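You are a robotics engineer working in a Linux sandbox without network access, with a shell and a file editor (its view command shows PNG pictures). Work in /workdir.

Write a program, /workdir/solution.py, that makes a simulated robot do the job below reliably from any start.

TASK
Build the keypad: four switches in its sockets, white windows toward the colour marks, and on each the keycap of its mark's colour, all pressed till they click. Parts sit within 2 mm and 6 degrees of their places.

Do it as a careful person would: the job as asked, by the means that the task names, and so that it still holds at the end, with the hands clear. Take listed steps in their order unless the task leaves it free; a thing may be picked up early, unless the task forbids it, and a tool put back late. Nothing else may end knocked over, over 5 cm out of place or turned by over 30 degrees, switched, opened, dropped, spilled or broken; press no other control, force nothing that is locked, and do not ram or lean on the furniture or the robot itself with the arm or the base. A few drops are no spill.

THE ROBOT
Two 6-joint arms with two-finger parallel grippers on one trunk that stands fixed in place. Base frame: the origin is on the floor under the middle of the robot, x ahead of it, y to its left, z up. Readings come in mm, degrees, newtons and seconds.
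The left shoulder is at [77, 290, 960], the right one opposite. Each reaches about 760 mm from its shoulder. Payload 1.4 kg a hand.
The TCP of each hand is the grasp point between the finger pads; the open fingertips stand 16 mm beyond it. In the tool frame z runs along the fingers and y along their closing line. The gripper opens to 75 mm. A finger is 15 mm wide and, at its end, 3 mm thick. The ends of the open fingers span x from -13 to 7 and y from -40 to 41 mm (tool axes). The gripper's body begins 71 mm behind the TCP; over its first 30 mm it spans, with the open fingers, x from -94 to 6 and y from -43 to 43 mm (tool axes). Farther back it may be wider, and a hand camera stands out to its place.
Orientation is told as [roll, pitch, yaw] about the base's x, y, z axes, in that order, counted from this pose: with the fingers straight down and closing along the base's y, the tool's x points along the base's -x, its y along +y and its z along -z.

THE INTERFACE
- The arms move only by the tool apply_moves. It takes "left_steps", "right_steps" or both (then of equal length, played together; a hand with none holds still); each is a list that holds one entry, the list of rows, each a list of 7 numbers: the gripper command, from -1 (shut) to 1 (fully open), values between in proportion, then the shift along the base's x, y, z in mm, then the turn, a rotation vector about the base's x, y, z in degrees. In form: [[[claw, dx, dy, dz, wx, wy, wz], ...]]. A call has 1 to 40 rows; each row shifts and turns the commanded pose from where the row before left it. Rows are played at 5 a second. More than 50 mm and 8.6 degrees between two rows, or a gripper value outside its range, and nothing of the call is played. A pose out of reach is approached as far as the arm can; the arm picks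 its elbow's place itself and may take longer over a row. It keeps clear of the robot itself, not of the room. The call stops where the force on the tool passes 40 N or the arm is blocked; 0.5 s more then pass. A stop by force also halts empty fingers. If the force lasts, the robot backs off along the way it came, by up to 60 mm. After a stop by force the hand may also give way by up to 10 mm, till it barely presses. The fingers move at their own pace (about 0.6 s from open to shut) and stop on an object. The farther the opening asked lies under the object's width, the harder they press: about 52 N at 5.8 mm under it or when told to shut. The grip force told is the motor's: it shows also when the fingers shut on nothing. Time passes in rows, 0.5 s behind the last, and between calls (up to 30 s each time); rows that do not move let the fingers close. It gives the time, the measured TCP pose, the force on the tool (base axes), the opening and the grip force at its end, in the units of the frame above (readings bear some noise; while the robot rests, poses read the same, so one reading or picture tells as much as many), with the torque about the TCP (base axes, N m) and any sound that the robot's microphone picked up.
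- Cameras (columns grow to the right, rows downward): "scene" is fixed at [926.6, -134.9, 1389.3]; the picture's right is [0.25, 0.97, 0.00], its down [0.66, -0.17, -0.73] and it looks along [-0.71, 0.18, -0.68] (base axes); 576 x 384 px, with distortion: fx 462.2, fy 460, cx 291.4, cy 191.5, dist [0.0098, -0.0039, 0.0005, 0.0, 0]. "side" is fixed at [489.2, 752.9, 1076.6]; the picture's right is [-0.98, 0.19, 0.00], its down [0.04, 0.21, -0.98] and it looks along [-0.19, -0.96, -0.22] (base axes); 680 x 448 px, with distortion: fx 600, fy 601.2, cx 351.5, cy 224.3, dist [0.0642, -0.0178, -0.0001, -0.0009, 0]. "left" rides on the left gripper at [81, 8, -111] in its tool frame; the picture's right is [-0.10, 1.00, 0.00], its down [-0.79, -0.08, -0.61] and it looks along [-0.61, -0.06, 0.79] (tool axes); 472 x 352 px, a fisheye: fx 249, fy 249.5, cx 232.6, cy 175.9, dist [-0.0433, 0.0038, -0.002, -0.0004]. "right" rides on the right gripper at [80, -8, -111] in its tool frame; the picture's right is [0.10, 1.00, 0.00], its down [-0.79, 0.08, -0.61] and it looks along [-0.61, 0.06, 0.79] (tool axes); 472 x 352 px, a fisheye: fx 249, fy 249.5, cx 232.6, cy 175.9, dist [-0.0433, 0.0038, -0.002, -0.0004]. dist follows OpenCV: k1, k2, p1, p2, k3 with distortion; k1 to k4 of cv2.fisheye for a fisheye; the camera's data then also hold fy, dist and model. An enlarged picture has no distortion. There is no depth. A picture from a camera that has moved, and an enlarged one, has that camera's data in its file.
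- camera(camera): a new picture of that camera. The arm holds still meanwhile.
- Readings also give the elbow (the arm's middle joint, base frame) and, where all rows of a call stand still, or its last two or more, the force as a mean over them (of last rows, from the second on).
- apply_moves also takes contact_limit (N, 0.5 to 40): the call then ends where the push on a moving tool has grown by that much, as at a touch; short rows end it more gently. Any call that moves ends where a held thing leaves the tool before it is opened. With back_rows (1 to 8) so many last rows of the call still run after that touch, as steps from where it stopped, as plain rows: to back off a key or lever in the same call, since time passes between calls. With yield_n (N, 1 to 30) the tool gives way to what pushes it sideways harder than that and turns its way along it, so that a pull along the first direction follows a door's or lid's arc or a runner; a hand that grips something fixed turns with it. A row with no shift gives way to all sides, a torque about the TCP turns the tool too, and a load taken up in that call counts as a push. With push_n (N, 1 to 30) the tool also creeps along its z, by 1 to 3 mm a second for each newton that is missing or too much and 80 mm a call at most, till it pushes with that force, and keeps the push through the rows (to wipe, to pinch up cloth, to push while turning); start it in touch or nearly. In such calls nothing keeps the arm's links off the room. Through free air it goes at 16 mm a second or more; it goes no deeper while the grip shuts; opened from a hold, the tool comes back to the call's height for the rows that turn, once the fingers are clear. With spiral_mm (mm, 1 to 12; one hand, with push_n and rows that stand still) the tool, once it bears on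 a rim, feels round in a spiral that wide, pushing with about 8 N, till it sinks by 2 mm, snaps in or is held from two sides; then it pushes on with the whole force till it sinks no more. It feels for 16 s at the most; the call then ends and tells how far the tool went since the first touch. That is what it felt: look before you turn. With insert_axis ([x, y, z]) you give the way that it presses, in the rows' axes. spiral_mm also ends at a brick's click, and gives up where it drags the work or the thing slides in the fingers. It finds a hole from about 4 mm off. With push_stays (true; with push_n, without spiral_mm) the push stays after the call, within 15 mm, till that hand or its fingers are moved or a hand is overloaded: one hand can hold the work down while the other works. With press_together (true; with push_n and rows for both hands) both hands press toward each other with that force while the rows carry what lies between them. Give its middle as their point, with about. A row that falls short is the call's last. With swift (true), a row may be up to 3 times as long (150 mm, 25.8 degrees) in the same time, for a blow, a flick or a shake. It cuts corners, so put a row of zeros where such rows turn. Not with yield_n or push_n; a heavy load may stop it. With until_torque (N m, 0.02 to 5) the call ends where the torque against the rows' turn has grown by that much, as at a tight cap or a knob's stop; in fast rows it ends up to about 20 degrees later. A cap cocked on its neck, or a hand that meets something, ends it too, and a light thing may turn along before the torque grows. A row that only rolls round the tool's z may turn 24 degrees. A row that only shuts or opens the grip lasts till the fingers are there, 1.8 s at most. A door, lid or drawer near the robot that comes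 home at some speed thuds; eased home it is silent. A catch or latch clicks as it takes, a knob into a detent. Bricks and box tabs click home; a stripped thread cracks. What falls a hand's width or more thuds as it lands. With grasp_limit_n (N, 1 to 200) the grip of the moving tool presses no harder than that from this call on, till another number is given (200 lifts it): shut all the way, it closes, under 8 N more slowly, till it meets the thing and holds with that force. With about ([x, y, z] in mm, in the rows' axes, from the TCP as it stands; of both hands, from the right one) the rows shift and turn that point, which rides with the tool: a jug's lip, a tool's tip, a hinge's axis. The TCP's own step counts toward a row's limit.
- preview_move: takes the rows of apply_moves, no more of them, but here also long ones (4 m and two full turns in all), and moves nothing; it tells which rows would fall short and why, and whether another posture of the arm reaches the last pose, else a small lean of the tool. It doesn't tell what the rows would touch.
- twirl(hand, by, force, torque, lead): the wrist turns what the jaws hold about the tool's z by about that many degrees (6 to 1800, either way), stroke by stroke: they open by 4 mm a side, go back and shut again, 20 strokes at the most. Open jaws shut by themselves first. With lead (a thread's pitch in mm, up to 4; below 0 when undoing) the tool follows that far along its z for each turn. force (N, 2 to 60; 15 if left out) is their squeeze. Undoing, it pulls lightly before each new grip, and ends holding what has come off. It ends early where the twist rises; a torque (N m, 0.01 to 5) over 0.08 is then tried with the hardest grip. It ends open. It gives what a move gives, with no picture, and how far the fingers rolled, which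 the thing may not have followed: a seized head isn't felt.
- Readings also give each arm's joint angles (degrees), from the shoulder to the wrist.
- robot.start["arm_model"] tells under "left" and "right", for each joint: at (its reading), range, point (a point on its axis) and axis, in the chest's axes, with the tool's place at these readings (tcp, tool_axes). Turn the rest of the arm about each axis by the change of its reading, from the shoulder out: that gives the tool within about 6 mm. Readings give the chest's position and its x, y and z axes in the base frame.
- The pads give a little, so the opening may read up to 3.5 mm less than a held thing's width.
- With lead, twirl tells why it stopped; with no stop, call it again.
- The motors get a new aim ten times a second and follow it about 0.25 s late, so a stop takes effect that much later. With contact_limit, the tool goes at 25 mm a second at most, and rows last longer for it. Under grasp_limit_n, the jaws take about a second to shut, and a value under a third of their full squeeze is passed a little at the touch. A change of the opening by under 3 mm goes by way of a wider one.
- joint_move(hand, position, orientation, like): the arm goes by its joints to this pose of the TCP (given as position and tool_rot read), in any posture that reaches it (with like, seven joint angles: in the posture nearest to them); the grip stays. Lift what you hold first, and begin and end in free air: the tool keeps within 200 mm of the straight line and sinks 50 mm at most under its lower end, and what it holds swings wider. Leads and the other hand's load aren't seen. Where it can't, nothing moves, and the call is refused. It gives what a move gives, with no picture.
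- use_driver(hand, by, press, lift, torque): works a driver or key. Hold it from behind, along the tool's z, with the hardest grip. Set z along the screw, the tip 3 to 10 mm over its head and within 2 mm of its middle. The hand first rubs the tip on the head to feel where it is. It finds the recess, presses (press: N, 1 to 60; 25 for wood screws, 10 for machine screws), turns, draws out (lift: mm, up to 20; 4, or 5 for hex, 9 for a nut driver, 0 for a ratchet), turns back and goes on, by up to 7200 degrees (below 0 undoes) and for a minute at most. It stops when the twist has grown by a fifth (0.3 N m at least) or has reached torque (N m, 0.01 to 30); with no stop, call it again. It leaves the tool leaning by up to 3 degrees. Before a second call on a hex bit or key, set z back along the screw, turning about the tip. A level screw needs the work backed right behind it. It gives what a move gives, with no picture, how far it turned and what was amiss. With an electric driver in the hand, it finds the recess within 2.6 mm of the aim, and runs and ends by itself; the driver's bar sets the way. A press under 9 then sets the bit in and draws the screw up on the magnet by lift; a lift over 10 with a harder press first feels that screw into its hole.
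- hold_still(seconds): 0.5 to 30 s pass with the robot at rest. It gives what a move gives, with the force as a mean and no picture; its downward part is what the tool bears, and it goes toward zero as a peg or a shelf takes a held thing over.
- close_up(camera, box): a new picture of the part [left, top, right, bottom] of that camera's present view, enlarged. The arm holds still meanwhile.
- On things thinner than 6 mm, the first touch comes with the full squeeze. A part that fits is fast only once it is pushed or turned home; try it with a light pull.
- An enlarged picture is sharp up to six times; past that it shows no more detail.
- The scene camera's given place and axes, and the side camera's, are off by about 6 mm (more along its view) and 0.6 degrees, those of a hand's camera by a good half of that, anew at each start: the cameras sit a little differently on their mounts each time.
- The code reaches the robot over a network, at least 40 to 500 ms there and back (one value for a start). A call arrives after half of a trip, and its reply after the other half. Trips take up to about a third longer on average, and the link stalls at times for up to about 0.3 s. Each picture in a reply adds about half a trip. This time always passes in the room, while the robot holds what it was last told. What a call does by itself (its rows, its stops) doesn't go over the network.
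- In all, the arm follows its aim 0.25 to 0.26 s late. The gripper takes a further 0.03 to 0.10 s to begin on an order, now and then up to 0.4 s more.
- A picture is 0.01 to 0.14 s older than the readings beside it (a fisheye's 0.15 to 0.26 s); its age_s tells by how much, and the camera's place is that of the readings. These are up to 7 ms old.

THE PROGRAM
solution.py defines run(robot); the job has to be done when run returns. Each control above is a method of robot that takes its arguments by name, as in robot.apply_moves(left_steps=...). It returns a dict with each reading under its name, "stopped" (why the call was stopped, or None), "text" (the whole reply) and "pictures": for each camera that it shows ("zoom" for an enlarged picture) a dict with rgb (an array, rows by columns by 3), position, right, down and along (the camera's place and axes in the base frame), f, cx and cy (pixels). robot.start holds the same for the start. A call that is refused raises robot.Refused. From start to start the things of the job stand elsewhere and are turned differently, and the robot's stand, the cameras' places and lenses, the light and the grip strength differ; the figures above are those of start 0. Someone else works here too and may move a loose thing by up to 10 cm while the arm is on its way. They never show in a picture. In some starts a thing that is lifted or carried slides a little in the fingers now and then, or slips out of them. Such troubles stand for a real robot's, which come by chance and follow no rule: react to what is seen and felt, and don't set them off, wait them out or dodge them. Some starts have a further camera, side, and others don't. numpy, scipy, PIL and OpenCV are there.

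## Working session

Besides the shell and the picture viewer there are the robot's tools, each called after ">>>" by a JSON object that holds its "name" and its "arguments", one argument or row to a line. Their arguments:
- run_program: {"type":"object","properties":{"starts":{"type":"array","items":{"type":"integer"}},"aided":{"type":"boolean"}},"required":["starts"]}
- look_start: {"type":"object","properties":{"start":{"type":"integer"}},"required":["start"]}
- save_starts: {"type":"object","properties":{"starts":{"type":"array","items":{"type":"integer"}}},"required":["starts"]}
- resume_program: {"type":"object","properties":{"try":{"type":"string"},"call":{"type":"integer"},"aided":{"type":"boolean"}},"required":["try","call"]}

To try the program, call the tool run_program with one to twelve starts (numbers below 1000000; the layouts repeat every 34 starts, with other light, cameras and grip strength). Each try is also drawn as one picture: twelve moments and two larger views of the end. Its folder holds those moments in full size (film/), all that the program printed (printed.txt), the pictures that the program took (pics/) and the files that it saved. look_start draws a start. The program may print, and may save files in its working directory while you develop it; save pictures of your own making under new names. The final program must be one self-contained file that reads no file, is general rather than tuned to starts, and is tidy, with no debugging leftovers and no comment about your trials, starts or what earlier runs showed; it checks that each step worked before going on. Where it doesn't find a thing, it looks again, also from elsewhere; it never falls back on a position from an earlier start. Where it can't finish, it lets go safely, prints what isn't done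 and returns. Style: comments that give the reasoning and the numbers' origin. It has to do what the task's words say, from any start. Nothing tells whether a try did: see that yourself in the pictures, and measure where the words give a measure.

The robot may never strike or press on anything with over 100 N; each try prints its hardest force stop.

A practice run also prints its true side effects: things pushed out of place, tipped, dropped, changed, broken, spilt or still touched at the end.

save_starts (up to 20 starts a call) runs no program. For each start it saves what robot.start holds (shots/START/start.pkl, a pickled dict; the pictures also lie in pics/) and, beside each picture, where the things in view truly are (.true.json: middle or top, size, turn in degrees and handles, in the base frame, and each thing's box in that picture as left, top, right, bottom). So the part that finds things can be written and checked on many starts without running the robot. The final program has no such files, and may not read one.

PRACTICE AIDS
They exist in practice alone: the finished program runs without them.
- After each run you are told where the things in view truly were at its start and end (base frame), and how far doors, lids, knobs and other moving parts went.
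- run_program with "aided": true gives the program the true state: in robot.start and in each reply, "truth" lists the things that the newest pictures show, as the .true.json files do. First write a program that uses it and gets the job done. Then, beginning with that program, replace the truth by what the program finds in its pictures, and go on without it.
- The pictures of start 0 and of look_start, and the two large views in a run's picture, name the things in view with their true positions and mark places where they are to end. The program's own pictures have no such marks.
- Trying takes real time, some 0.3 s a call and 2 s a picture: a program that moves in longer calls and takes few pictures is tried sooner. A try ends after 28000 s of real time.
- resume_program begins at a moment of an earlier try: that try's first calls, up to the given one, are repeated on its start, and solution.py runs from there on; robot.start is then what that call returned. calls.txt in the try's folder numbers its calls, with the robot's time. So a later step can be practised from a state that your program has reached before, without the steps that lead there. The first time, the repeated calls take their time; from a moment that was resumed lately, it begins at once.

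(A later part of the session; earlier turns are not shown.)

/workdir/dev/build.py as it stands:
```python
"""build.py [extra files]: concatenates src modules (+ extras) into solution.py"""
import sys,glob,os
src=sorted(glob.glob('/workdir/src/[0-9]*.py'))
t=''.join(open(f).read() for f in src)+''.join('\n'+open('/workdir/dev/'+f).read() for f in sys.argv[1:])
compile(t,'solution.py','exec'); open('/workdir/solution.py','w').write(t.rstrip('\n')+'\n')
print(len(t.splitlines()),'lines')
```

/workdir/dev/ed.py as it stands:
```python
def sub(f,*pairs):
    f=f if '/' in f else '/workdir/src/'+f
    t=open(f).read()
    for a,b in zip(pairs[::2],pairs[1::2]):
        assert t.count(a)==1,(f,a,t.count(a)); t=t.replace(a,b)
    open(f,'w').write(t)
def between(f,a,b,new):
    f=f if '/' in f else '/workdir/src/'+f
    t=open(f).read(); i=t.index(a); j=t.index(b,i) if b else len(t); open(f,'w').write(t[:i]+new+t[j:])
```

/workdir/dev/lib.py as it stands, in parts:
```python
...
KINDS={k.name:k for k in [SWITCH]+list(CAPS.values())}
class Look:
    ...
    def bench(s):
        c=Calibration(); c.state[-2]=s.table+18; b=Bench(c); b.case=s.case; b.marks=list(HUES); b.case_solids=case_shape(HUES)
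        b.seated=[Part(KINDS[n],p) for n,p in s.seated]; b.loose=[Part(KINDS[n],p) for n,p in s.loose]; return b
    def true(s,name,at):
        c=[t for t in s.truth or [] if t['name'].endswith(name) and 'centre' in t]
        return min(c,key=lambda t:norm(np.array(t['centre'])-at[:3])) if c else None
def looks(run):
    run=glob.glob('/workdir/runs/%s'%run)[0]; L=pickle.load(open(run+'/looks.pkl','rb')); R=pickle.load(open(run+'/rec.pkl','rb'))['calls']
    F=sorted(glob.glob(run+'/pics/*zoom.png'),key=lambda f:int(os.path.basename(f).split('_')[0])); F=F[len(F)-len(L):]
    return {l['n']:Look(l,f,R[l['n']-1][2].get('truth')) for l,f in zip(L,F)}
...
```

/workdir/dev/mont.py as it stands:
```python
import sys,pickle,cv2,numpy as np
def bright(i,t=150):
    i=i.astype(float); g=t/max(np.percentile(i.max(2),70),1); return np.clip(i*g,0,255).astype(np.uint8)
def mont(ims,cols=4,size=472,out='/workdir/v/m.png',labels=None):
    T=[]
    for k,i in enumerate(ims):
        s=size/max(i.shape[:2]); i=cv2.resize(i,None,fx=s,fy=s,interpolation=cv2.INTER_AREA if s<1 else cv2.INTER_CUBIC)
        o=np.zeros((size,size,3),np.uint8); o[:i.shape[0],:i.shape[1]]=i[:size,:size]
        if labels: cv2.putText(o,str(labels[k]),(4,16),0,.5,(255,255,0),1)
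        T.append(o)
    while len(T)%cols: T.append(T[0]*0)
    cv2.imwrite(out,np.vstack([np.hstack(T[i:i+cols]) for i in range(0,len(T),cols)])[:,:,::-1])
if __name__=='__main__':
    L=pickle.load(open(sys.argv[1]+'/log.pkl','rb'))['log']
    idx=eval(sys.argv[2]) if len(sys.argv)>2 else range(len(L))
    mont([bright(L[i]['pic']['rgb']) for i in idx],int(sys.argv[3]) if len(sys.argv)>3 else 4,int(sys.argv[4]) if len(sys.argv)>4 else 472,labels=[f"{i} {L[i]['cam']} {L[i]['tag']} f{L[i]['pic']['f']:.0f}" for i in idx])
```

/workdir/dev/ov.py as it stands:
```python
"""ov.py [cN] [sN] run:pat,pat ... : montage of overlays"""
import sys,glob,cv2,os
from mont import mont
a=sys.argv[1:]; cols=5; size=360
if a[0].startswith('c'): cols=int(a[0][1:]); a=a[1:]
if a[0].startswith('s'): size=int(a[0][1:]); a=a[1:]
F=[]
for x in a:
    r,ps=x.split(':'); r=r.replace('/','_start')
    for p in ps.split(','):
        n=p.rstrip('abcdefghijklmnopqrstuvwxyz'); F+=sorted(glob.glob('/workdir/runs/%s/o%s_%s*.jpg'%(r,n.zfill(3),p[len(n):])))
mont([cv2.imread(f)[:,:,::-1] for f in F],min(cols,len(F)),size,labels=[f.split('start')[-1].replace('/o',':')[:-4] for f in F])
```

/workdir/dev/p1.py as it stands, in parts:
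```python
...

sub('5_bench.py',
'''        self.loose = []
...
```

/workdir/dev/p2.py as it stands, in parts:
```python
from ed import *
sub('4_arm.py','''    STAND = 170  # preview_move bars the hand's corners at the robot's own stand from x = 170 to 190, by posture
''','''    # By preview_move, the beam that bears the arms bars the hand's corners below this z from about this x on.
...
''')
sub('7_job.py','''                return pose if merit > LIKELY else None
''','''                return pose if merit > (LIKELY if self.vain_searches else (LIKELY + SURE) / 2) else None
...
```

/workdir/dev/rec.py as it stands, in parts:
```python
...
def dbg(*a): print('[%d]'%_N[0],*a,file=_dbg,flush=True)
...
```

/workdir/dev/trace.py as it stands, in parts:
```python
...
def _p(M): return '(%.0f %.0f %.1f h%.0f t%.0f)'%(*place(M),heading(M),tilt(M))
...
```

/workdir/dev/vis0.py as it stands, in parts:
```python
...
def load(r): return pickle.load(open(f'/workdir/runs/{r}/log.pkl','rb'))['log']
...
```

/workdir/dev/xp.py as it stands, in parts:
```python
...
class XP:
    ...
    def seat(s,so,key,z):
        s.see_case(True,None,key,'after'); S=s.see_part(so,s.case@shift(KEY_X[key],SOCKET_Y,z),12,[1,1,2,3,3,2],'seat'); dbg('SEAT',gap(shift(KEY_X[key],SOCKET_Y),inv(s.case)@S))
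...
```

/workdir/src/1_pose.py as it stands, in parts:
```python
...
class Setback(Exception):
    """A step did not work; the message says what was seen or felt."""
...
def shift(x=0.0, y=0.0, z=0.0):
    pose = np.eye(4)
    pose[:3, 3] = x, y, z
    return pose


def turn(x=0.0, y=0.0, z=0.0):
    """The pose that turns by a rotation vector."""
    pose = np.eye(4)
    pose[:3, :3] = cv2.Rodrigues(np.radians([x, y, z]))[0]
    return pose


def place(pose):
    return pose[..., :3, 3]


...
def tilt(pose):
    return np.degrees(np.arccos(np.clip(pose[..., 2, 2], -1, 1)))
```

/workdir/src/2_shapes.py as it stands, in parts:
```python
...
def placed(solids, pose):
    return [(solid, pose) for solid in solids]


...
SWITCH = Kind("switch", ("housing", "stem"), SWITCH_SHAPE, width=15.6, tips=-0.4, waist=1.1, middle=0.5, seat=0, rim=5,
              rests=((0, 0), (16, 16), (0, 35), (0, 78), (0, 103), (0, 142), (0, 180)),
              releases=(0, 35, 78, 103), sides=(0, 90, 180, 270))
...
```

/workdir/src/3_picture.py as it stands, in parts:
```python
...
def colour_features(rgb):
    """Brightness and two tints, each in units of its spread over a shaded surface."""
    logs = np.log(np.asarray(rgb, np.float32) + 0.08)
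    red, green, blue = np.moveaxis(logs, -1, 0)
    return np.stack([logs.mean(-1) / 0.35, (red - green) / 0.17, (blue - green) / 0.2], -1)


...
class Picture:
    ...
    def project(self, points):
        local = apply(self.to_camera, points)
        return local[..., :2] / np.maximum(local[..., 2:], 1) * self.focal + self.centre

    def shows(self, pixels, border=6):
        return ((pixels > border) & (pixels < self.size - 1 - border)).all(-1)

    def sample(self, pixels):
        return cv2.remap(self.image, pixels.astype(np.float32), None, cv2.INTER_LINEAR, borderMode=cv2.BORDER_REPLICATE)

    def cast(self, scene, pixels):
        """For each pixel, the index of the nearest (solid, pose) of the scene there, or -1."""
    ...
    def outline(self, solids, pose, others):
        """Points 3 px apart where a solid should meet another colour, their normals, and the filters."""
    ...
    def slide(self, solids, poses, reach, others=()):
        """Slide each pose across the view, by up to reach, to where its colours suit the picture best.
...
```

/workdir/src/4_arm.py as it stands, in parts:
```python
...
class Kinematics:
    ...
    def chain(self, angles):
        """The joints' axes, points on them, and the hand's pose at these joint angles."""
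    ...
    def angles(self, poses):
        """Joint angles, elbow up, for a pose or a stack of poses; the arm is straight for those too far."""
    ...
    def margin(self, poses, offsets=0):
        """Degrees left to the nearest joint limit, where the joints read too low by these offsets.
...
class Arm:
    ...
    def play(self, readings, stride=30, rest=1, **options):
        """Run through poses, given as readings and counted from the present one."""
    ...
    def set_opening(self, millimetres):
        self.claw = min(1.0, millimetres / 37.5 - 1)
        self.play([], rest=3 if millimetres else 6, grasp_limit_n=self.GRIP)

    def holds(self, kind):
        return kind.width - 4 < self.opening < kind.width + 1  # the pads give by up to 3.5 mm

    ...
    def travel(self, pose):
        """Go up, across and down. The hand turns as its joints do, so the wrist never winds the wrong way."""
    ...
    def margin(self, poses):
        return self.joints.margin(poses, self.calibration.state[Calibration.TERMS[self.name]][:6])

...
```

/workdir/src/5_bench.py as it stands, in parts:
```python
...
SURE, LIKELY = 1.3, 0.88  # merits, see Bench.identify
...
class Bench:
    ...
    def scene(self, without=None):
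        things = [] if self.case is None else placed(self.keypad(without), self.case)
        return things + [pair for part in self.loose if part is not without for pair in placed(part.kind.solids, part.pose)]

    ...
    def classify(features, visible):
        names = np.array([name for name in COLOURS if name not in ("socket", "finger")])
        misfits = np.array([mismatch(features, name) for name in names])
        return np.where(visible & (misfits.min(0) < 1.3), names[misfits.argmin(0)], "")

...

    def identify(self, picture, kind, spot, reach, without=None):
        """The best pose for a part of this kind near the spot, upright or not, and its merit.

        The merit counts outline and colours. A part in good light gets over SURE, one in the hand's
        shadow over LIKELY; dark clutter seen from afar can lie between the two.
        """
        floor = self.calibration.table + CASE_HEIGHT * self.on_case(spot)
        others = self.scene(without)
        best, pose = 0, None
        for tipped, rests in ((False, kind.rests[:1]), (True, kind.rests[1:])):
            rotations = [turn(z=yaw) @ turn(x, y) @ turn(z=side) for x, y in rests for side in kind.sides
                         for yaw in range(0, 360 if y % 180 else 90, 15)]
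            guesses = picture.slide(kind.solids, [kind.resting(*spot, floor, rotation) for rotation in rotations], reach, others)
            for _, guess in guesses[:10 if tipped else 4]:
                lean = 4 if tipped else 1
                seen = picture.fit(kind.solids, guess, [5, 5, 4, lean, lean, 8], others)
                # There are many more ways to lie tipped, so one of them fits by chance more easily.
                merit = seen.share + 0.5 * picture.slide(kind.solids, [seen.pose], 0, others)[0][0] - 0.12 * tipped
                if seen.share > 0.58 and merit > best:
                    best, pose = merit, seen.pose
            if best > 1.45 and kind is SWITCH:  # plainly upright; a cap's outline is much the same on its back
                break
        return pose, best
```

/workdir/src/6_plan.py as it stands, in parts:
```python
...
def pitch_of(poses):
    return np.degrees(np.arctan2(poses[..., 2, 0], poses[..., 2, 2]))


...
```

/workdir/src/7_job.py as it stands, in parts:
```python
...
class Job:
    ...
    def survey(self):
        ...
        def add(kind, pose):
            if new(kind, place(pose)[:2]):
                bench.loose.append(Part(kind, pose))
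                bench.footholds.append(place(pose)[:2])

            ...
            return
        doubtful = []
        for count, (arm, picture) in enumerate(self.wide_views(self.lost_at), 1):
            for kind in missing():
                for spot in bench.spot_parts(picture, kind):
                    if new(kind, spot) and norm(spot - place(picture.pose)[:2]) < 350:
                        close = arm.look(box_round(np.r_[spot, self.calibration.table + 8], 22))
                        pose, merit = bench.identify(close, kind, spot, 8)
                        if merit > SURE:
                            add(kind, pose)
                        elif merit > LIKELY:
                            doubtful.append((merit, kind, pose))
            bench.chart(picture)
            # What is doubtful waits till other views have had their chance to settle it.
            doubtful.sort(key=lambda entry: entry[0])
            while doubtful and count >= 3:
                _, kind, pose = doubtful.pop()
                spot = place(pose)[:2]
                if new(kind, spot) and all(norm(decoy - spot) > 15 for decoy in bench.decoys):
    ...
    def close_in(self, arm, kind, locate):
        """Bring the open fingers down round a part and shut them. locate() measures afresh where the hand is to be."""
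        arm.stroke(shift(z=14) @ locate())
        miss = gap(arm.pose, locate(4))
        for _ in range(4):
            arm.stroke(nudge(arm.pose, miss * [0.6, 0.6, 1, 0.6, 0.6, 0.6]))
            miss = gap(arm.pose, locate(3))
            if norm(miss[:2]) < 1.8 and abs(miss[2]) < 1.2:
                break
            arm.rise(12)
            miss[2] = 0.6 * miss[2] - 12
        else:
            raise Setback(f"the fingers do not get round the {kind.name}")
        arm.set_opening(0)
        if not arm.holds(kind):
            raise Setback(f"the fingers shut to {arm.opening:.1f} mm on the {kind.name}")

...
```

```bash
cd /workdir/dev; cat > dc.py <<'E'
from lib import *
import re,random
def own(b,p,kind,pose,others,mm):
    points,normals,_=p.outline(kind.solids,pose,others)
    px=p.project(points)+normals*mm*p.focal/norm(place(pose)-place(p.pose))
    vis=p.shows(px,1)&(p.cast(placed(kind.solids,pose)+p.fingers+others,px)<0)
    lab=b.classify(colour_features(p.sample(px[None])[0]),vis)
    return np.isin(lab,kind.colours).sum()/max(vis.sum(),1)
def one(run):
    out=[]; L=looks(run); random.seed(0)
    for line in open(f'/workdir/runs/{run}/dbg.txt'):
        m=re.match(r'\[(\d+)\] identify (switch|\w+ keycap) (\S+) (\S+) \((\S+) (\S+) (\S+) h\S+ t(\d+)\) \S+ merit (\S+)',line)
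        if not m or float(m[9])<.9: continue
        l=L[int(m[1])]; at=np.array(m.group(5,6,7),float); t=l.true(m[2],at); real=t is not None and norm(np.array(t['centre'][:2])-at[:2])<24
        if run=='024_start37' and int(m[1])>400: break
        if real and int(m[8])<10 and float(m[9])>1.4 and random.random()>.25: continue
        b=l.bench(); b.loose=[q for q in b.loose if norm(place(q.pose)[:2]-at[:2])>12]; p=l.pic; kind=KINDS[m[2]]
        pose,mer=b.identify(p,kind,np.array(m.group(3,4),float),8)
        if pose is None: continue
        out.append((run,int(m[1]),m[2],real,tilt(pose),mer,*[own(b,p,kind,pose,b.scene(),mm) for mm in (1.5,3)],norm(place(pose)-place(p.pose))))
    return out
if __name__=='__main__':
    from multiprocessing import Pool
    runs=sorted(os.path.basename(r) for r in glob.glob('/workdir/runs/02[3-6]_*'))
    with Pool(2) as P: R=sum(P.map(one,runs,1),[])
    pickle.dump(R,open('/tmp/dc.pkl','wb'))
E
time timeout 575 python3 dc.py; cat > t.py <<'E'
import pickle,numpy as np
np.set_printoptions(precision=2,suppress=True,linewidth=170)
R=pickle.load(open('/tmp/dc.pkl','rb'))
for sw in (True,False):
  for real in (True,False):
    for tip in (False,True):
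        A=np.array([r[5:] for r in R if (r[2]=='switch')==sw and r[3]==real and (r[4]>12)==tip])
        if len(A): print('switch' if sw else 'cap','real' if real else 'DECOY','tipped' if tip else 'upright',len(A),'merit',np.percentile(A[:,0],[0,10,50,90,100]),'own1.5',np.percentile(A[:,1],[0,50,90,100]),'own3',np.percentile(A[:,2],[0,10,50,90,100]),'m-own',np.percentile(A[:,0]-A[:,2],[0,10,50,90,100]))
E
python3 t.py
```

```text
switch real upright 3 merit [1.28 1.3  1.39 1.48 1.5 ] own1.5 [0.   0.2  0.21 0.21] own3 [0.   0.02 0.11 0.19 0.21] m-own [1.18 1.2  1.28 1.37 1.4 ]
switch real tipped 21 merit [0.97 1.23 1.39 1.56 1.62] own1.5 [0.   0.02 0.18 0.26] own3 [0.   0.   0.01 0.18 0.22] m-own [0.96 1.23 1.34 1.52 1.56]
switch DECOY upright 1 merit [0.97 0.97 0.97 0.97 0.97] own1.5 [0.57 0.57 0.57 0.57] own3 [0.43 0.43 0.43 0.43 0.43] m-own [0.55 0.55 0.55 0.55 0.55]
switch DECOY tipped 5 merit [0.93 0.94 1.05 1.14 1.14] own1.5 [0.42 0.49 0.62 0.7 ] own3 [0.36 0.38 0.41 0.49 0.52] m-own [0.53 0.53 0.57 0.73 0.74]
cap real upright 2 merit [1.25 1.26 1.29 1.33 1.34] own1.5 [0. 0. 0. 0.] own3 [0. 0. 0. 0. 0.] m-own [1.25 1.26 1.29 1.33 1.34]
cap DECOY upright 9 merit [0.92 0.93 1.04 1.09 1.17] own1.5 [0.19 0.36 0.41 0.41] own3 [0.15 0.26 0.4  0.44 0.52] m-own [0.4  0.58 0.65 0.79 0.86]
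cap DECOY tipped 14 merit [0.91 0.93 1.13 1.32 1.42] own1.5 [0.   0.38 0.49 0.6 ] own3 [0.   0.23 0.38 0.45 0.72] m-own [0.42 0.53 0.74 0.94 1.42]
real	1m30.554s
user	2m55.330s
sys	0m0.499s
```

```bash
cd /workdir/dev; python3 - <<'E'
from ed import *
sub('5_bench.py','''    def identify(self, picture''','''    def overflow(self, picture, kind, pose, others):
        """The share of a band 3 mm outside a part's outline that has its colour, as round a larger thing's corner."""
        points, normals, _ = picture.outline(kind.solids, pose, others)
        pixels = picture.project(points) + 3 * normals * picture.focal / norm(place(pose) - place(picture.pose))
        free = picture.shows(pixels, 1) & (picture.cast(placed(kind.solids, pose) + picture.fingers + others, pixels) < 0)
        labels = self.classify(colour_features(picture.sample(pixels[None])[0]), free)
        return np.isin(labels, kind.colours).sum() / max(free.sum(), 1)

    def identify(self, picture''','''                # There are many more ways to lie tipped, so one of them fits by chance more easily.
                merit = seen.share + 0.5 * picture.slide(kind.solids, [seen.pose], 0, others)[0][0] - 0.12 * tipped
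                if seen.share > 0.58 and merit > best:
                    best, pose = merit, seen.pose
''','''                if seen.share < 0.58:
                    continue
                # There are many more ways to lie tipped, so one of them fits by chance more easily.
                merit = (seen.share + 0.5 * picture.slide(kind.solids, [seen.pose], 0, others)[0][0]
                         - self.overflow(picture, kind, seen.pose, others) - 0.12 * tipped)
                if merit > best:
                    best, pose = merit, seen.pose
''')
sub('dc.py'.replace('dc','/workdir/dev/dc'),'random.seed(0)','random.seed(run)',"*[own(b,p,kind,pose,b.scene(),mm) for mm in (1.5,3)]","float(m[9]),own(b,p,kind,pose,b.scene(),3)")
sub('4_arm.py','''    def holds(self, kind):''','''    def grip(self):
        """Shut softly at first: a part that is struck by the pads hops up between them."""
        self.claw = -1.0
        self.play([], grasp_limit_n=6)
        self.set_opening(0)

    def holds(self, kind):''')
sub('7_job.py','''        arm.set_opening(0)
        if not arm.holds(kind):
            raise''','''        arm.grip()
        if not arm.holds(kind):
            raise''')
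E
timeout 575 python3 dc.py; python3 t.py | sed 's/own1.5/old/' | cut -c1-150; python3 - <<'E'
import pickle
for r in pickle.load(open('/tmp/dc.pkl','rb')):
    if (not r[3] and r[5]>.95) or (r[3] and r[5]<1.15): print(r[:4],'t%.0f m%.2f old%.2f own%.2f d%.0f'%r[4:])
E
```

```text
switch real upright 36 merit [1.18 1.42 1.64 1.81 1.85] old [1.28 1.67 1.81 1.87] own3 [0.   0.   0.   0.17 0.21] m-own [0.97 1.29 1.6  1.81 1.85]
switch real tipped 21 merit [0.96 1.23 1.35 1.52 1.56] old [0.93 1.39 1.56 1.62] own3 [0.   0.   0.01 0.18 0.21] m-own [0.95 1.11 1.34 1.49 1.54]
switch DECOY upright 1 merit [0.55 0.55 0.55 0.55 0.55] old [0.97 0.97 0.97 0.97] own3 [0.43 0.43 0.43 0.43 0.43] m-own [0.12 0.12 0.12 0.12 0.12]
switch DECOY tipped 5 merit [0.53 0.53 0.57 0.73 0.74] old [0.92 1.05 1.15 1.16] own3 [0.36 0.38 0.41 0.49 0.52] m-own [0.   0.03 0.21 0.33 0.33]
cap real upright 42 merit [1.25 1.54 1.76 1.83 1.96] old [1.25 1.76 1.83 1.96] own3 [0. 0. 0. 0. 0.] m-own [1.25 1.54 1.76 1.83 1.96]
cap DECOY upright 8 merit [0.63 0.64 0.65 0.8  0.86] old [0.93 1.04 1.15 1.17] own3 [0.15 0.24 0.4  0.42 0.42] m-own [0.22 0.23 0.26 0.48 0.71]
cap DECOY tipped 15 merit [0.44 0.54 0.72 0.94 1.42] old [0.91 1.01 1.32 1.4 ] own3 [0.   0.17 0.38 0.4  0.46] m-own [0.08 0.11 0.45 0.58 1.42]
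('024_start48', 55, 'green keycap', np.False_) t173 m1.42 old1.40 own0.00 d413
('025_start53', 256, 'switch', np.True_) t102 m0.96 old0.97 own0.01 d172
```

```bash
cd /workdir/dev; grep -E 'green' /workdir/runs/024_start48/dbg.txt | grep -v False| cut -c1-130; python3 - <<'E'
from lib import *
l=looks('024_start48')[55]; print([(t['name'],t['centre']) for t in l.truth if 'green' in t['name'] or 'keycap' in t['name']])
E
python3 ov.py c2 s400 024/48:55
```

```text
[55] identify green keycap 360.0 -112.0 (364 -116 768.5 h-124 t173) 0.74 merit 1.40
[413] STEP green keycap (364 -116 768.5 h-124 t173) left pitch -23>45 table (380 -60 756.1 h60 t105) cost 22.3 t848
[417] SETBACK the green keycap is not where it was 0.03
[424] identify green keycap 376.0 -140.0 (378 -137 744.6 h57 t0) 1.00 merit 1.74
[424] STEP green keycap (378 -137 744.6 h57 t0) left pitch 20>20 key3 (419 166 770.7 h100 t0) cost 2.0 t872
[453]  seat green keycap open 1.00 -0.1 -0.1 1.2 -0.2 1.4 1.6 left p10
[460] SEATED green keycap Fmax 14
[511]  seat green keycap clicked 1.00 -0.5 0.0 -0.4 0.2 1.4 1.5 left p10
[('green keycap', [373.0, -143.0, 755.0]), ('red keycap', [546.0, 25.0, 755.0]), ('blue keycap', [500.0, -10.0, 755.0]), ('yellow keycap', [493.0, -153.0, 755.0])]
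```

View /workdir/v/m.png

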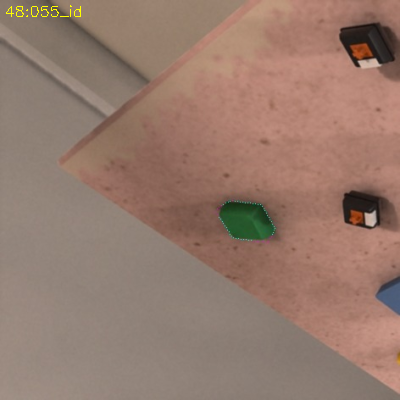

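```bash
cd /workdir/dev; python3 - <<'E'
from ed import *
sub('7_job.py','''                        if merit > SURE:
                            add(kind, pose)
''','''                        if merit > SURE and tilt(pose) < 15:  # from afar, an upright cap can pass for one on its back
                            add(kind, pose)
''')
E
cat > drop.py <<'E'
# ---- practice only: lets some parts fall on the way, to exercise the recovery
_rng=[None]; _left={'switch':2,'cap':3}
_ins=Job.insert
def _insert(j):
    s=j.step; key='switch' if s.part.kind is SWITCH else 'cap'
    if _rng[0] is None: _rng[0]=np.random.default_rng(int(abs(j.bench.case[0,3])*1000))
    g=_rng[0]
    if _left[key] and g.random()<0.7:
        _left[key]-=1; f=g.choice([0.3,0.6,1.0]); arm=s.arm
        goal=j.bench.case@shift(z=26)@s.seat@inv(j.hold); now=shift(z=22)@arm.pose
        A=arm.joints.angles(np.array([now,goal])); mid=arm.joints.chain(A[0]+(A[1]-A[0])*f)[2]; mid[:3,3]=place(now)+(place(goal)-place(now))*f
        if key=='cap' and f<1:
            t=shift(z=25)@mid@turn(y=-min(40,62-pitch_of(mid)))
            if arm.margin(t)>3: mid=t
        if arm.margin(mid)>1:
            arm.travel(mid); arm.set_opening(s.part.kind.width+1.5); arm.play([],rest=5)
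            dbg('DROP',s.part.kind.name,f,_p(arm.pose@j.hold),[(t['centre'],t.get('tilt',0)) for t in arm.robot.camera(camera='scene')['truth'] if t['name'].endswith(s.part.kind.name)])
            raise Setback('practice drop')
    _ins(j)
Job.insert=_insert
E
python3 build.py rec.py trace.py drop.py
```

```text
1668 lines
```

>>> {"name": "run_program", "arguments": {
  "starts": [68,70,73,77],
  "aided": true
}}

```text
start 68: the program ran to its end; ended at 2605 s after 1164 calls; force stops 0; side effects: none; picture: runs/027_start68/film.png
truly, at the start (base frame, mm): keypad case middle [431.0, -49.0, 759.0], turned -171.0 degrees; key switch middle [364.0, 72.0, 759.0], turned -176.0 degrees; key switch middle [386.0, 152.0, 759.0], turned -45.0 degrees; key switch middle [312.0, 76.0, 759.0], turned 81.0 degrees; key switch middle [380.0, 22.0, 759.0], turned -78.0 degrees; green keycap middle [542.0, 68.0, 755.0], turned 109.0 degrees; red keycap middle [589.0, 19.0, 755.0], turned -73.0 degrees; blue keycap middle [555.0, -88.0, 755.0], turned 15.0 degrees; yellow keycap middle [492.0, -146.0, 755.0], turned 140.0 degrees; switch holder middle [501.0, -1.0, 754.0], turned -45.0 degrees; red circuit board middle [484.0, 244.0, 753.0], turned -45.0 degrees; antistatic brush middle [546.0, 158.0, 758.0], turned -37.0 degrees; parts tray middle [648.0, 76.0, 758.0], turned -45.0 degrees; heat key middle [687.0, 144.0, 770.0], slid to -0.0 (shut 0.0, open 2.0); test key middle [538.0, 433.0, 768.0], slid to -0.0 (shut 0.0, open 2.0); screen warmer middle [681.0, 256.0, 761.0], turned -45.0 degrees
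truly, at the end (base frame, mm): keypad case middle [431.0, -49.0, 759.0], turned -171.0 degrees; key switch middle [442.0, -54.0, 769.0], turned -172.0 degrees; key switch middle [423.0, -57.0, 769.0], turned -173.0 degrees; key switch middle [404.0, -60.0, 769.0], turned -171.0 degrees; key switch middle [461.0, -51.0, 769.0], turned -171.0 degrees; green keycap middle [579.0, 10.0, 755.0], turned 98.0 degrees; red keycap middle [597.0, 23.0, 755.0], turned -57.0 degrees; blue keycap middle [423.0, -57.0, 781.0], turned 1.0 degrees; yellow keycap middle [404.0, -60.0, 779.0], turned -171.0 degrees; tweezer leg middle [240.0, 507.0, 755.0], turned to -0.0 degrees (shut 0.0, open 4.0); pair of tweezers middle [234.0, 518.0, 755.0], turned -89.0 degrees; red circuit board middle [484.0, 244.0, 753.0], turned -45.0 degrees; inner frame middle [273.0, 566.0, 757.0], turned -78.0 degrees; test key middle [538.0, 433.0, 768.0], slid to -0.0 (shut 0.0, open 2.0); swivel cap middle [233.0, 586.0, 758.0], turned to -0.0 degrees (shut 0.0, open 360.0); battery tester middle [539.0, 468.0, 759.0], turned -45.0 degrees
truly, parts that move: heat key slides from 0 (shut) to 2 (open) mm: -0 at the start, -0 to -0 on the way, -0 at the end; test key slides from 0 (shut) to 2 (open) mm: -0 at the start, -0 to -0 on the way, -0 at the end; top pedestal drawer slides from 0 (shut) to 455 (open) mm: 0 at the start, 0 to 0 on the way, 0 at the end; tweezer leg turns from 0 (shut) to 4 (open) degrees: -0 at the start, -0 to -0 on the way, -0 at the end; swivel cap turns from 0 (shut) to 360 (open) degrees: -0 at the start, -0 to -0 on the way, -0 at the end; start key slides from 0 (shut) to 2 (open) mm: -0 at the start, -0 to -0 on the way, -0 at the end
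Setback: practice drop
Setback: practice drop
Setback: the switch lies otherwise than it did
Setback: the switch lies otherwise than it did
Setback: practice drop
Not found: green keycap
Setback: practice drop
Not found: green keycap
Setback: the blue keycap is not where it was
Not found: green keycap
Setback: the red keycap is not where it was
Setback: the fingers do not get round the blue keycap
Setback: practice drop
Setback: no part that is wanted lies within reach
Setback: no part that is wanted lies within reach
Setback: no part that is wanted lies within reach
Setback: no part that is wanted lies within reach
Setback: no part that is wanted lies within reach
Setback: no part that is wanted lies within reach
Setback: no part that is wanted lies within reach
Setback: no part that is wanted lies within reach
Setback: no part that is wanted lies within reach
Setback: no part that is wanted lies within reach
Setback: no part that is wanted lies within reach
Setback: no part that is wanted lies within reach
Setback: no part that is wanted lies within reach
Setback: no part that is wanted lies within reach
Not seated: blue keycap, red keycap, green keycap

start 70: the program ran to its end; ended at 4149 s after 1663 calls; force stops 0; side effects: none; picture: runs/027_start70/film.png
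truly, at the start (base frame, mm): keypad case middle [464.0, 18.0, 759.0], turned -37.0 degrees; key switch middle [382.0, 62.0, 759.0], turned -154.0 degrees; key switch middle [632.0, 55.0, 759.0], turned -176.0 degrees; key switch middle [378.0, 200.0, 759.0], turned -86.0 degrees; key switch middle [442.0, 139.0, 758.0], turned -70.0 degrees; green keycap middle [559.0, 111.0, 755.0], turned -135.0 degrees; red keycap middle [376.0, 111.0, 755.0], turned 170.0 degrees; blue keycap middle [303.0, 109.0, 755.0], turned -50.0 degrees; yellow keycap middle [422.0, 213.0, 755.0], turned 175.0 degrees; red circuit board middle [484.0, 315.0, 753.0], turned -45.0 degrees; switch holder middle [501.0, 69.0, 754.0], turned -45.0 degrees; antistatic brush middle [546.0, 229.0, 758.0], turned -37.0 degrees; parts tray middle [648.0, 146.0, 758.0], turned -45.0 degrees; heat key middle [687.0, 214.0, 770.0], slid to -0.0 (shut 0.0, open 2.0); test key middle [538.0, 504.0, 768.0], slid to -0.0 (shut 0.0, open 2.0); screen warmer middle [681.0, 327.0, 761.0], turned -45.0 degrees
truly, at the end (base frame, mm): keypad case middle [465.0, 18.0, 759.0], turned -37.0 degrees; key switch middle [461.0, 30.0, 769.0], turned -38.0 degrees; key switch middle [476.0, 18.0, 769.0], turned -38.0 degrees; key switch middle [486.0, 47.0, 758.0], turned 126.0 degrees; key switch middle [446.0, 41.0, 769.0], turned -37.0 degrees; green keycap middle [559.0, 111.0, 755.0], turned -135.0 degrees; red keycap middle [346.0, 153.0, 755.0], turned 174.0 degrees; blue keycap middle [303.0, 109.0, 755.0], turned -50.0 degrees; yellow keycap middle [422.0, 213.0, 755.0], turned 175.0 degrees; red circuit board middle [484.0, 315.0, 753.0], turned -45.0 degrees; tweezer leg middle [240.0, 578.0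, 755.0], turned to -0.0 degrees (shut 0.0, open 4.0); pair of tweezers middle [234.0, 589.0, 755.0], turned -89.0 degrees; antistatic brush middle [546.0, 229.0, 758.0], turned -37.0 degrees; test key middle [538.0, 504.0, 768.0], slid to -0.0 (shut 0.0, open 2.0); inner frame middle [273.0, 636.0, 757.0], turned -78.0 degrees; switch holder middle [501.0, 69.0, 754.0], turned -45.0 degrees
truly, parts that move: heat key slides from 0 (shut) to 2 (open) mm: -0 at the start, -0 to -0 on the way, -0 at the end; test key slides from 0 (shut) to 2 (open) mm: -0 at the start, -0 to -0 on the way, -0 at the end; tweezer leg turns from 0 (shut) to 4 (open) degrees: -0 at the start, -0 to -0 on the way, -0 at the end; top pedestal drawer slides from 0 (shut) to 455 (open) mm: 0 at the start, 0 to 0 on the way, 0 at the end
Setback: practice drop
Not found: switch
Setback: the switch is not where it was
Setback: practice drop
Not found: switch
Setback: the switch is not where it was
Not found: switch
Setback: no part that is wanted lies within reach
Setback: no part that is wanted lies within reach
Setback: no part that is wanted lies within reach
Setback: no part that is wanted lies within reach
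Setback: no part that is wanted lies within reach
Setback: no part that is wanted lies within reach
Setback: no part that is wanted lies within reach
Setback: no part that is wanted lies within reach
Setback: no part that is wanted lies within reach
Setback: no part that is wanted lies within reach
Setback: no part that is wanted lies within reach
Setback: no part that is wanted lies within reach
Setback: no part that is wanted lies within reach
Setback: no part that is wanted lies within reach
Setback: no part that is wanted lies within reach
Setback: no part that is wanted lies within reach
Setback: no part that is wanted lies within reach
Setback: no part that is wanted lies within reach
Setback: no part that is wanted lies within reach
Setback: no part that is wanted lies within reach
Not seated: switch, yellow keycap, blue keycap, red keycap, green keycap

start 73: the program ran to its end; ended at 1994 s after 1145 calls; force stops 0; side effects: none; picture: runs/027_start73/film.png
truly, at the start (base frame, mm): keypad case middle [444.0, 6.0, 759.0], turned -104.0 degrees; key switch middle [483.0, 221.0, 759.0], turned 37.0 degrees; key switch middle [565.0, -19.0, 758.0], turned 100.0 degrees; key switch middle [372.0, 155.0, 759.0], turned -155.0 degrees; key switch middle [527.0, -87.0, 759.0], turned -153.0 degrees; green keycap middle [506.0, 82.0, 755.0], turned 157.0 degrees; red keycap middle [472.0, 137.0, 755.0], turned -168.0 degrees; blue keycap middle [397.0, 183.0, 755.0], turned 129.0 degrees; yellow keycap middle [601.0, 90.0, 755.0], turned 86.0 degrees; red circuit board middle [520.0, 279.0, 753.0], turned -45.0 degrees; antistatic brush middle [581.0, 194.0, 758.0], turned -37.0 degrees; switch holder middle [582.0, 16.0, 754.0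], turned -61.0 degrees; parts tray middle [684.0, 111.0, 758.0], turned -45.0 degrees; test key middle [573.0, 469.0, 768.0], slid to -0.0 (shut 0.0, open 2.0); tweezer leg middle [275.0, 542.0, 755.0], turned to -0.0 degrees (shut 0.0, open 4.0); heat key middle [722.0, 179.0, 770.0], slid to -0.0 (shut 0.0, open 2.0)
truly, at the end (base frame, mm): keypad case middle [445.0, 7.0, 759.0], turned -104.0 degrees; key switch middle [450.0, -4.0, 769.0], turned -103.0 degrees; key switch middle [459.0, 33.0, 769.0], turned -104.0 degrees; key switch middle [455.0, 14.0, 769.0], turned -104.0 degrees; key switch middle [445.0, -22.0, 769.0], turned -104.0 degrees; green keycap middle [459.0, 33.0, 779.0], turned -104.0 degrees; red keycap middle [425.0, 132.0, 755.0], turned 0.0 degrees; blue keycap middle [450.0, -4.0, 779.0], turned -14.0 degrees; yellow keycap middle [445.0, -22.0, 779.0], turned 76.0 degrees; pair of tweezers middle [269.0, 554.0, 755.0], turned -89.0 degrees; tweezer leg middle [275.0, 542.0, 755.0], turned to -0.0 degrees (shut 0.0, open 4.0); red circuit board middle [520.0, 279.0, 753.0], turned -45.0 degrees; inner frame middle [308.0, 601.0, 757.0], turned -78.0 degrees; swivel cap middle [269.0, 621.0, 758.0], turned to -0.0 degrees (shut 0.0, open 360.0); test key middle [573.0, 469.0, 768.0], slid to -0.0 (shut 0.0, open 2.0); antistatic brush middle [581.0, 194.0, 758.0], turned -37.0 degrees
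truly, parts that move: test key slides from 0 (shut) to 2 (open) mm: -0 at the start, -0 to -0 on the way, -0 at the end; tweezer leg turns from 0 (shut) to 4 (open) degrees: -0 at the start, -0 to -0 on the way, -0 at the end; heat key slides from 0 (shut) to 2 (open) mm: -0 at the start, -0 to -0 on the way, -0 at the end; top pedestal drawer slides from 0 (shut) to 455 (open) mm: 0 at the start, 0 to 0 on the way, 0 at the end; swivel cap turns from 0 (shut) to 360 (open) degrees: -0 at the start, -0 to -0 on the way, -0 at the end
Setback: practice drop
Setback: practice drop
Setback: the switch lies otherwise than it did
Setback: practice drop
Setback: practice drop
Setback: practice drop
Setback: no part that is wanted lies within reach
Setback: the red keycap lies otherwise than it did
Setback: no part that is wanted lies within reach
Setback: no part that is wanted lies within reach
Setback: no part that is wanted lies within reach
Setback: no part that is wanted lies within reach
Setback: no part that is wanted lies within reach
Setback: no part that is wanted lies within reach
Setback: no part that is wanted lies within reach
Setback: no part that is wanted lies within reach
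Setback: no part that is wanted lies within reach
Setback: the red keycap lies otherwise than it did
Setback: no part that is wanted lies within reach
Setback: no part that is wanted lies within reach
Setback: no part that is wanted lies within reach
Setback: no part that is wanted lies within reach
Setback: the red keycap is not where it was
Setback: the red keycap lies otherwise than it did
Setback: no part that is wanted lies within reach
Setback: the red keycap lies otherwise than it did
Not seated: red keycap

start 77: the program ran to its end; ended at 2337 s after 1261 calls; force stops 0; side effects: none; picture: runs/027_start77/film.png
truly, at the start (base frame, mm): keypad case middle [516.0, 49.0, 759.0], turned -80.0 degrees; key switch middle [342.0, -21.0, 759.0], turned -36.0 degrees; key switch middle [394.0, -129.0, 759.0], turned 85.0 degrees; key switch middle [392.0, -72.0, 759.0], turned -38.0 degrees; key switch middle [395.0, -21.0, 759.0], turned -58.0 degrees; green keycap middle [349.0, -63.0, 755.0], turned 3.0 degrees; red keycap middle [347.0, 104.0, 755.0], turned 94.0 degrees; blue keycap middle [538.0, -72.0, 755.0], turned -117.0 degrees; yellow keycap middle [359.0, 61.0, 755.0], turned 27.0 degrees; switch holder middle [453.0, -55.0, 754.0], turned -90.0 degrees; parts tray middle [612.0, -105.0, 758.0], turned -90.0 degrees; antistatic brush middle [598.0, 26.0, 758.0], turned -82.0 degrees; red circuit board middle [615.0, 130.0, 753.0], turned -90.0 degrees
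truly, at the end (base frame, mm): keypad case middle [516.0, 49.0, 759.0], turned -80.0 degrees; key switch middle [521.0, 59.0, 769.0], turned -80.0 degrees; key switch middle [518.0, 78.0, 769.0], turned -81.0 degrees; key switch middle [528.0, 22.0, 769.0], turned -80.0 degrees; key switch middle [525.0, 41.0, 769.0], turned -80.0 degrees; green keycap middle [518.0, 78.0, 779.0], turned 10.0 degrees; red keycap middle [550.0, 83.0, 755.0], turned 13.0 degrees; blue keycap middle [525.0, 41.0, 779.0], turned -170.0 degrees; yellow keycap middle [528.0, 22.0, 779.0], turned 10.0 degrees; switch holder middle [453.0, -55.0, 754.0], turned -90.0 degrees; pair of tweezers middle [632.0, 501.0, 755.0], turned -134.0 degrees; tweezer leg middle [628.0, 488.0, 755.0], turned to -0.0 degrees (shut 0.0, open 4.0); red circuit board middle [615.0, 130.0, 753.0], turned -90.0 degrees; parts tray middle [612.0, -105.0, 758.0], turned -90.0 degrees
truly, parts that move: tweezer leg turns from 0 (shut) to 4 (open) degrees: -0 at the start, -0 to -0 on the way, -0 at the end; heat key slides from 0 (shut) to 2 (open) mm: -0 at the start, -0 to -0 on the way, -0 at the end; top pedestal drawer slides from 0 (shut) to 455 (open) mm: 0 at the start, 0 to 0 on the way, 0 at the end; test key slides from 0 (shut) to 2 (open) mm: -0 at the start, -0 to -0 on the way, -0 at the end; swivel cap turns from 0 (shut) to 360 (open) degrees: -0 at the start, -0 to -0 on the way, -0 at the end
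Setback: practice drop
Setback: practice drop
Setback: the switch lies otherwise than it did
Setback: the switch lies otherwise than it did
Setback: the switch has shifted in the fingers too far to be seated
Setback: the switch is not where it was
Setback: practice drop
Not found: red keycap
Not found: red keycap
Not found: red keycap
Setback: no part that is wanted lies within reach
Setback: no part that is wanted lies within reach
Setback: no part that is wanted lies within reach
Setback: no part that is wanted lies within reach
Setback: no part that is wanted lies within reach
Setback: no part that is wanted lies within reach
Setback: no part that is wanted lies within reach
Setback: no part that is wanted lies within reach
Setback: no part that is wanted lies within reach
Setback: no part that is wanted lies within reach
Setback: no part that is wanted lies within reach
Setback: no part that is wanted lies within reach
Setback: no part that is wanted lies within reach
Setback: no part that is wanted lies within reach
Setback: no part that is wanted lies within reach
Setback: no part that is wanted lies within reach
Setback: no part that is wanted lies within reach
Setback: no part that is wanted lies within reach
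Setback: no part that is wanted lies within reach
Setback: no part that is wanted lies within reach
Not seated: red keycap
```

```bash
cd /workdir/runs; for s in 68 70 73 77; do echo == $s; grep -E 'DROP|END' 027_start$s/dbg.txt | cut -c1-230; done; cd ../dev; cat > t.py <<'E'
from lib import *
for s in (68,70,73,77):
    R=pickle.load(open(f'/workdir/runs/027_start{s}/rec.pkl','rb'))['calls']; last={}
    for n,k,r in R:
        for t in r.get('truth') or []:
            if 'keycap' in t['name'] and t['centre'][2]<790: last[t['name']]=(t['centre'],t.get('tilt',0))
            if t['name']=='key switch' and t['centre'][2]<765: last['sw']=(t['centre'],t.get('tilt',0))
    print(s,last)
E
python3 t.py
```

```text
== 68
[84] DROP switch 0.6 (392 -31 800.5 h45 t0) [([364.0, 72.0, 759.0], 0), ([386.0, 152.0, 759.0], 0), ([312.0, 76.0, 759.0], 0), ([410.0, 21.0, 758.0], 103)]
[136] DROP switch 1.0 (402 -66 794.1 h7 t0) [([364.0, -50.0, 758.0], 103), ([386.0, 152.0, 759.0], 0), ([312.0, 76.0, 759.0], 0), ([410.0, 21.0, 758.0], 103)]
[485] DROP green keycap 0.6 (494 -9 826.5 h12 t38) [([579.0, 10.0, 755.0], 180)]
[708] DROP blue keycap 1.0 (422 -63 800.9 h7 t0) [([423.0, -57.0, 781.0], 0)]
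[1161] DROP blue keycap 0.6 (422 -61 838.7 h6 t41) [([423.0, -57.0, 781.0], 0)]
[1164] END ['blue keycap', 'red keycap', 'green keycap'] cpu 293 real 1643
== 70
[102] DROP switch 1.0 (440 45 791.2 h143 t0) [([382.0, 62.0, 759.0], 0), ([632.0, 55.0, 759.0], 0), ([446.0, 41.0, 772.0], 21), ([442.0, 139.0, 758.0], 142)]
[621] DROP switch 1.0 (487 9 793.3 h143 t0) [([382.0, 62.0, 759.0], 0), ([632.0, 55.0, 759.0], 0), ([486.0, 47.0, 758.0], 103), ([442.0, 139.0, 758.0], 142)]
[1663] END ['switch', 'yellow keycap', 'blue keycap', 'red keycap', 'green keycap'] cpu 2208 real 4577
== 73
[100] DROP switch 0.3 (407 120 805.5 h41 t1) [([483.0, 221.0, 759.0], 0), ([565.0, -19.0, 758.0], 103), ([389.0, 130.0, 758.0], 103), ([527.0, -87.0, 759.0], 0)]
[154] DROP switch 0.3 (481 167 805.7 h176 t3) [([450.0, 168.0, 758.0], 142), ([565.0, -19.0, 758.0], 103), ([389.0, 130.0, 758.0], 103), ([527.0, -87.0, 759.0], 0)]
[527] DROP red keycap 0.6 (469 62 828.5 h-4 t40) [([425.0, 132.0, 755.0], 180)]
[570] DROP yellow keycap 0.3 (563 56 832.3 h-37 t32) [([630.0, 75.0, 755.0], 0)]
[664] DROP green keycap 1.0 (463 32 803.4 h-14 t0) [([458.0, 32.0, 781.0], 0)]
[1145] END ['red keycap'] cpu 394 real 1576
== 77
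[80] DROP switch 0.6 (467 36 798.5 h108 t1) [([342.0, -21.0, 759.0], 0), ([394.0, -129.0, 759.0], 0), ([392.0, -72.0, 759.0], 0), ([461.0, 60.0, 758.0], 103)]
[133] DROP switch 0.3 (428 -30 803.1 h129 t2) [([337.0, -27.0, 758.0], 31), ([394.0, -129.0, 759.0], 0), ([348.0, -6.0, 758.0], 77), ([461.0, 60.0, 758.0], 103)]
[596] DROP red keycap 1.0 (521 57 797.8 h10 t0) [([531.0, 66.0, 777.0], 37)]
[1261] END ['red keycap'] cpu 384 real 1715
68 {'sw': ([364.0, 0.0, 758.0], 31), 'green keycap': ([579.0, 10.0, 755.0], 180), 'red keycap': ([597.0, 23.0, 755.0], 0), 'blue keycap': ([423.0, -57.0, 781.0], 0), 'yellow keycap': ([404.0, -60.0, 779.0], 0)}
70 {'sw': ([486.0, 47.0, 758.0], 103), 'green keycap': ([559.0, 111.0, 755.0], 0), 'red keycap': ([346.0, 153.0, 755.0], 0), 'blue keycap': ([303.0, 109.0, 755.0], 0), 'yellow keycap': ([422.0, 213.0, 755.0], 0)}
73 {'sw': ([393.0, 78.0, 758.0], 31), 'green keycap': ([459.0, 33.0, 779.0], 0), 'red keycap': ([425.0, 132.0, 755.0], 180), 'blue keycap': ([450.0, -4.0, 779.0], 0), 'yellow keycap': ([445.0, -22.0, 779.0], 0)}
77 {'sw': ([421.0, 44.0, 759.0], 1), 'green keycap': ([518.0, 78.0, 779.0], 0), 'red keycap': ([550.0, 83.0, 755.0], 0), 'blue keycap': ([525.0, 41.0, 779.0], 0), 'yellow keycap': ([528.0, 22.0, 779.0], 0)}
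```

>>> {"name": "save_starts", "arguments": {
  "starts": [102,103,104,105,106,107,108,109,110,111,112,113,114,115,116,117,118,119,120,121]
}}

```text
shots/102: start.pkl, pics/000_scene.true.json, pics/000_right.true.json, pics/000_left.true.json, pics/000_side.true.json
shots/103: start.pkl, pics/000_scene.true.json, pics/000_right.true.json, pics/000_left.true.json, pics/000_side.true.json
shots/104: start.pkl, pics/000_scene.true.json, pics/000_right.true.json, pics/000_left.true.json, pics/000_side.true.json
shots/105: start.pkl, pics/000_scene.true.json, pics/000_right.true.json, pics/000_left.true.json, pics/000_side.true.json
shots/106: start.pkl, pics/000_scene.true.json, pics/000_right.true.json, pics/000_left.true.json, pics/000_side.true.json
shots/107: start.pkl, pics/000_scene.true.json, pics/000_right.true.json, pics/000_left.true.json, pics/000_side.true.json
shots/108: start.pkl, pics/000_scene.true.json, pics/000_right.true.json, pics/000_left.true.json, pics/000_side.true.json
shots/109: start.pkl, pics/000_scene.true.json, pics/000_right.true.json, pics/000_left.true.json, pics/000_side.true.json
shots/110: start.pkl, pics/000_scene.true.json, pics/000_right.true.json, pics/000_left.true.json, pics/000_side.true.json
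shots/111: start.pkl, pics/000_scene.true.json, pics/000_right.true.json, pics/000_left.true.json, pics/000_side.true.json
shots/112: start.pkl, pics/000_scene.true.json, pics/000_right.true.json, pics/000_left.true.json, pics/000_side.true.json
shots/113: start.pkl, pics/000_scene.true.json, pics/000_right.true.json, pics/000_left.true.json, pics/000_side.true.json
shots/114: start.pkl, pics/000_scene.true.json, pics/000_right.true.json, pics/000_left.true.json, pics/000_side.true.json
shots/115: start.pkl, pics/000_scene.true.json, pics/000_right.true.json, pics/000_left.true.json, pics/000_side.true.json
shots/116: start.pkl, pics/000_scene.true.json, pics/000_right.true.json, pics/000_left.true.json, pics/000_side.true.json
shots/117: start.pkl, pics/000_scene.true.json, pics/000_right.true.json, pics/000_left.true.json, pics/000_side.true.json
shots/118: start.pkl, pics/000_scene.true.json, pics/000_right.true.json, pics/000_left.true.json, pics/000_side.true.json
shots/119: start.pkl, pics/000_scene.true.json, pics/000_right.true.json, pics/000_left.true.json, pics/000_side.true.json
shots/120: start.pkl, pics/000_scene.true.json, pics/000_right.true.json, pics/000_left.true.json, pics/000_side.true.json
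shots/121: start.pkl, pics/000_scene.true.json, pics/000_right.true.json, pics/000_left.true.json, pics/000_side.true.json
```

```bash
cd /workdir/dev; cat > tp.py <<'E'
import glob,json,os
for d in sorted(glob.glob('/workdir/shots/*'),key=lambda d:int(os.path.basename(d))):
    s=int(os.path.basename(d)); out={}
    for f in glob.glob(d+'/pics/*.true.json')+glob.glob(d+'/*.true.json'):
        T=json.load(open(f)); T=T if isinstance(T,list) else T.get('things',T)
        for t in T:
            if isinstance(t,dict) and ('key' in t['name']) and 'centre' in t and t['name'] not in('heat key','test key','start key') and (t.get('tilt',0)>3 or t['centre'][2]>760): out[(t['name'],tuple(t['centre']))]=t.get('tilt')
    if out or s>100: print(s,s%34,out)
E
python3 tp.py
```

```text
2 2 {('key switch', (442.0, 139.0, 758.0)): 142}
5 5 {('key switch', (565.0, -19.0, 758.0)): 103}
102 0 {}
103 1 {}
104 2 {('key switch', (442.0, 140.0, 758.0)): 142}
105 3 {}
106 4 {}
107 5 {('key switch', (565.0, -19.0, 758.0)): 103}
108 6 {}
109 7 {}
110 8 {}
111 9 {}
112 10 {}
113 11 {}
114 12 {}
115 13 {}
116 14 {}
117 15 {}
118 16 {}
119 17 {}
120 18 {}
121 19 {}
```

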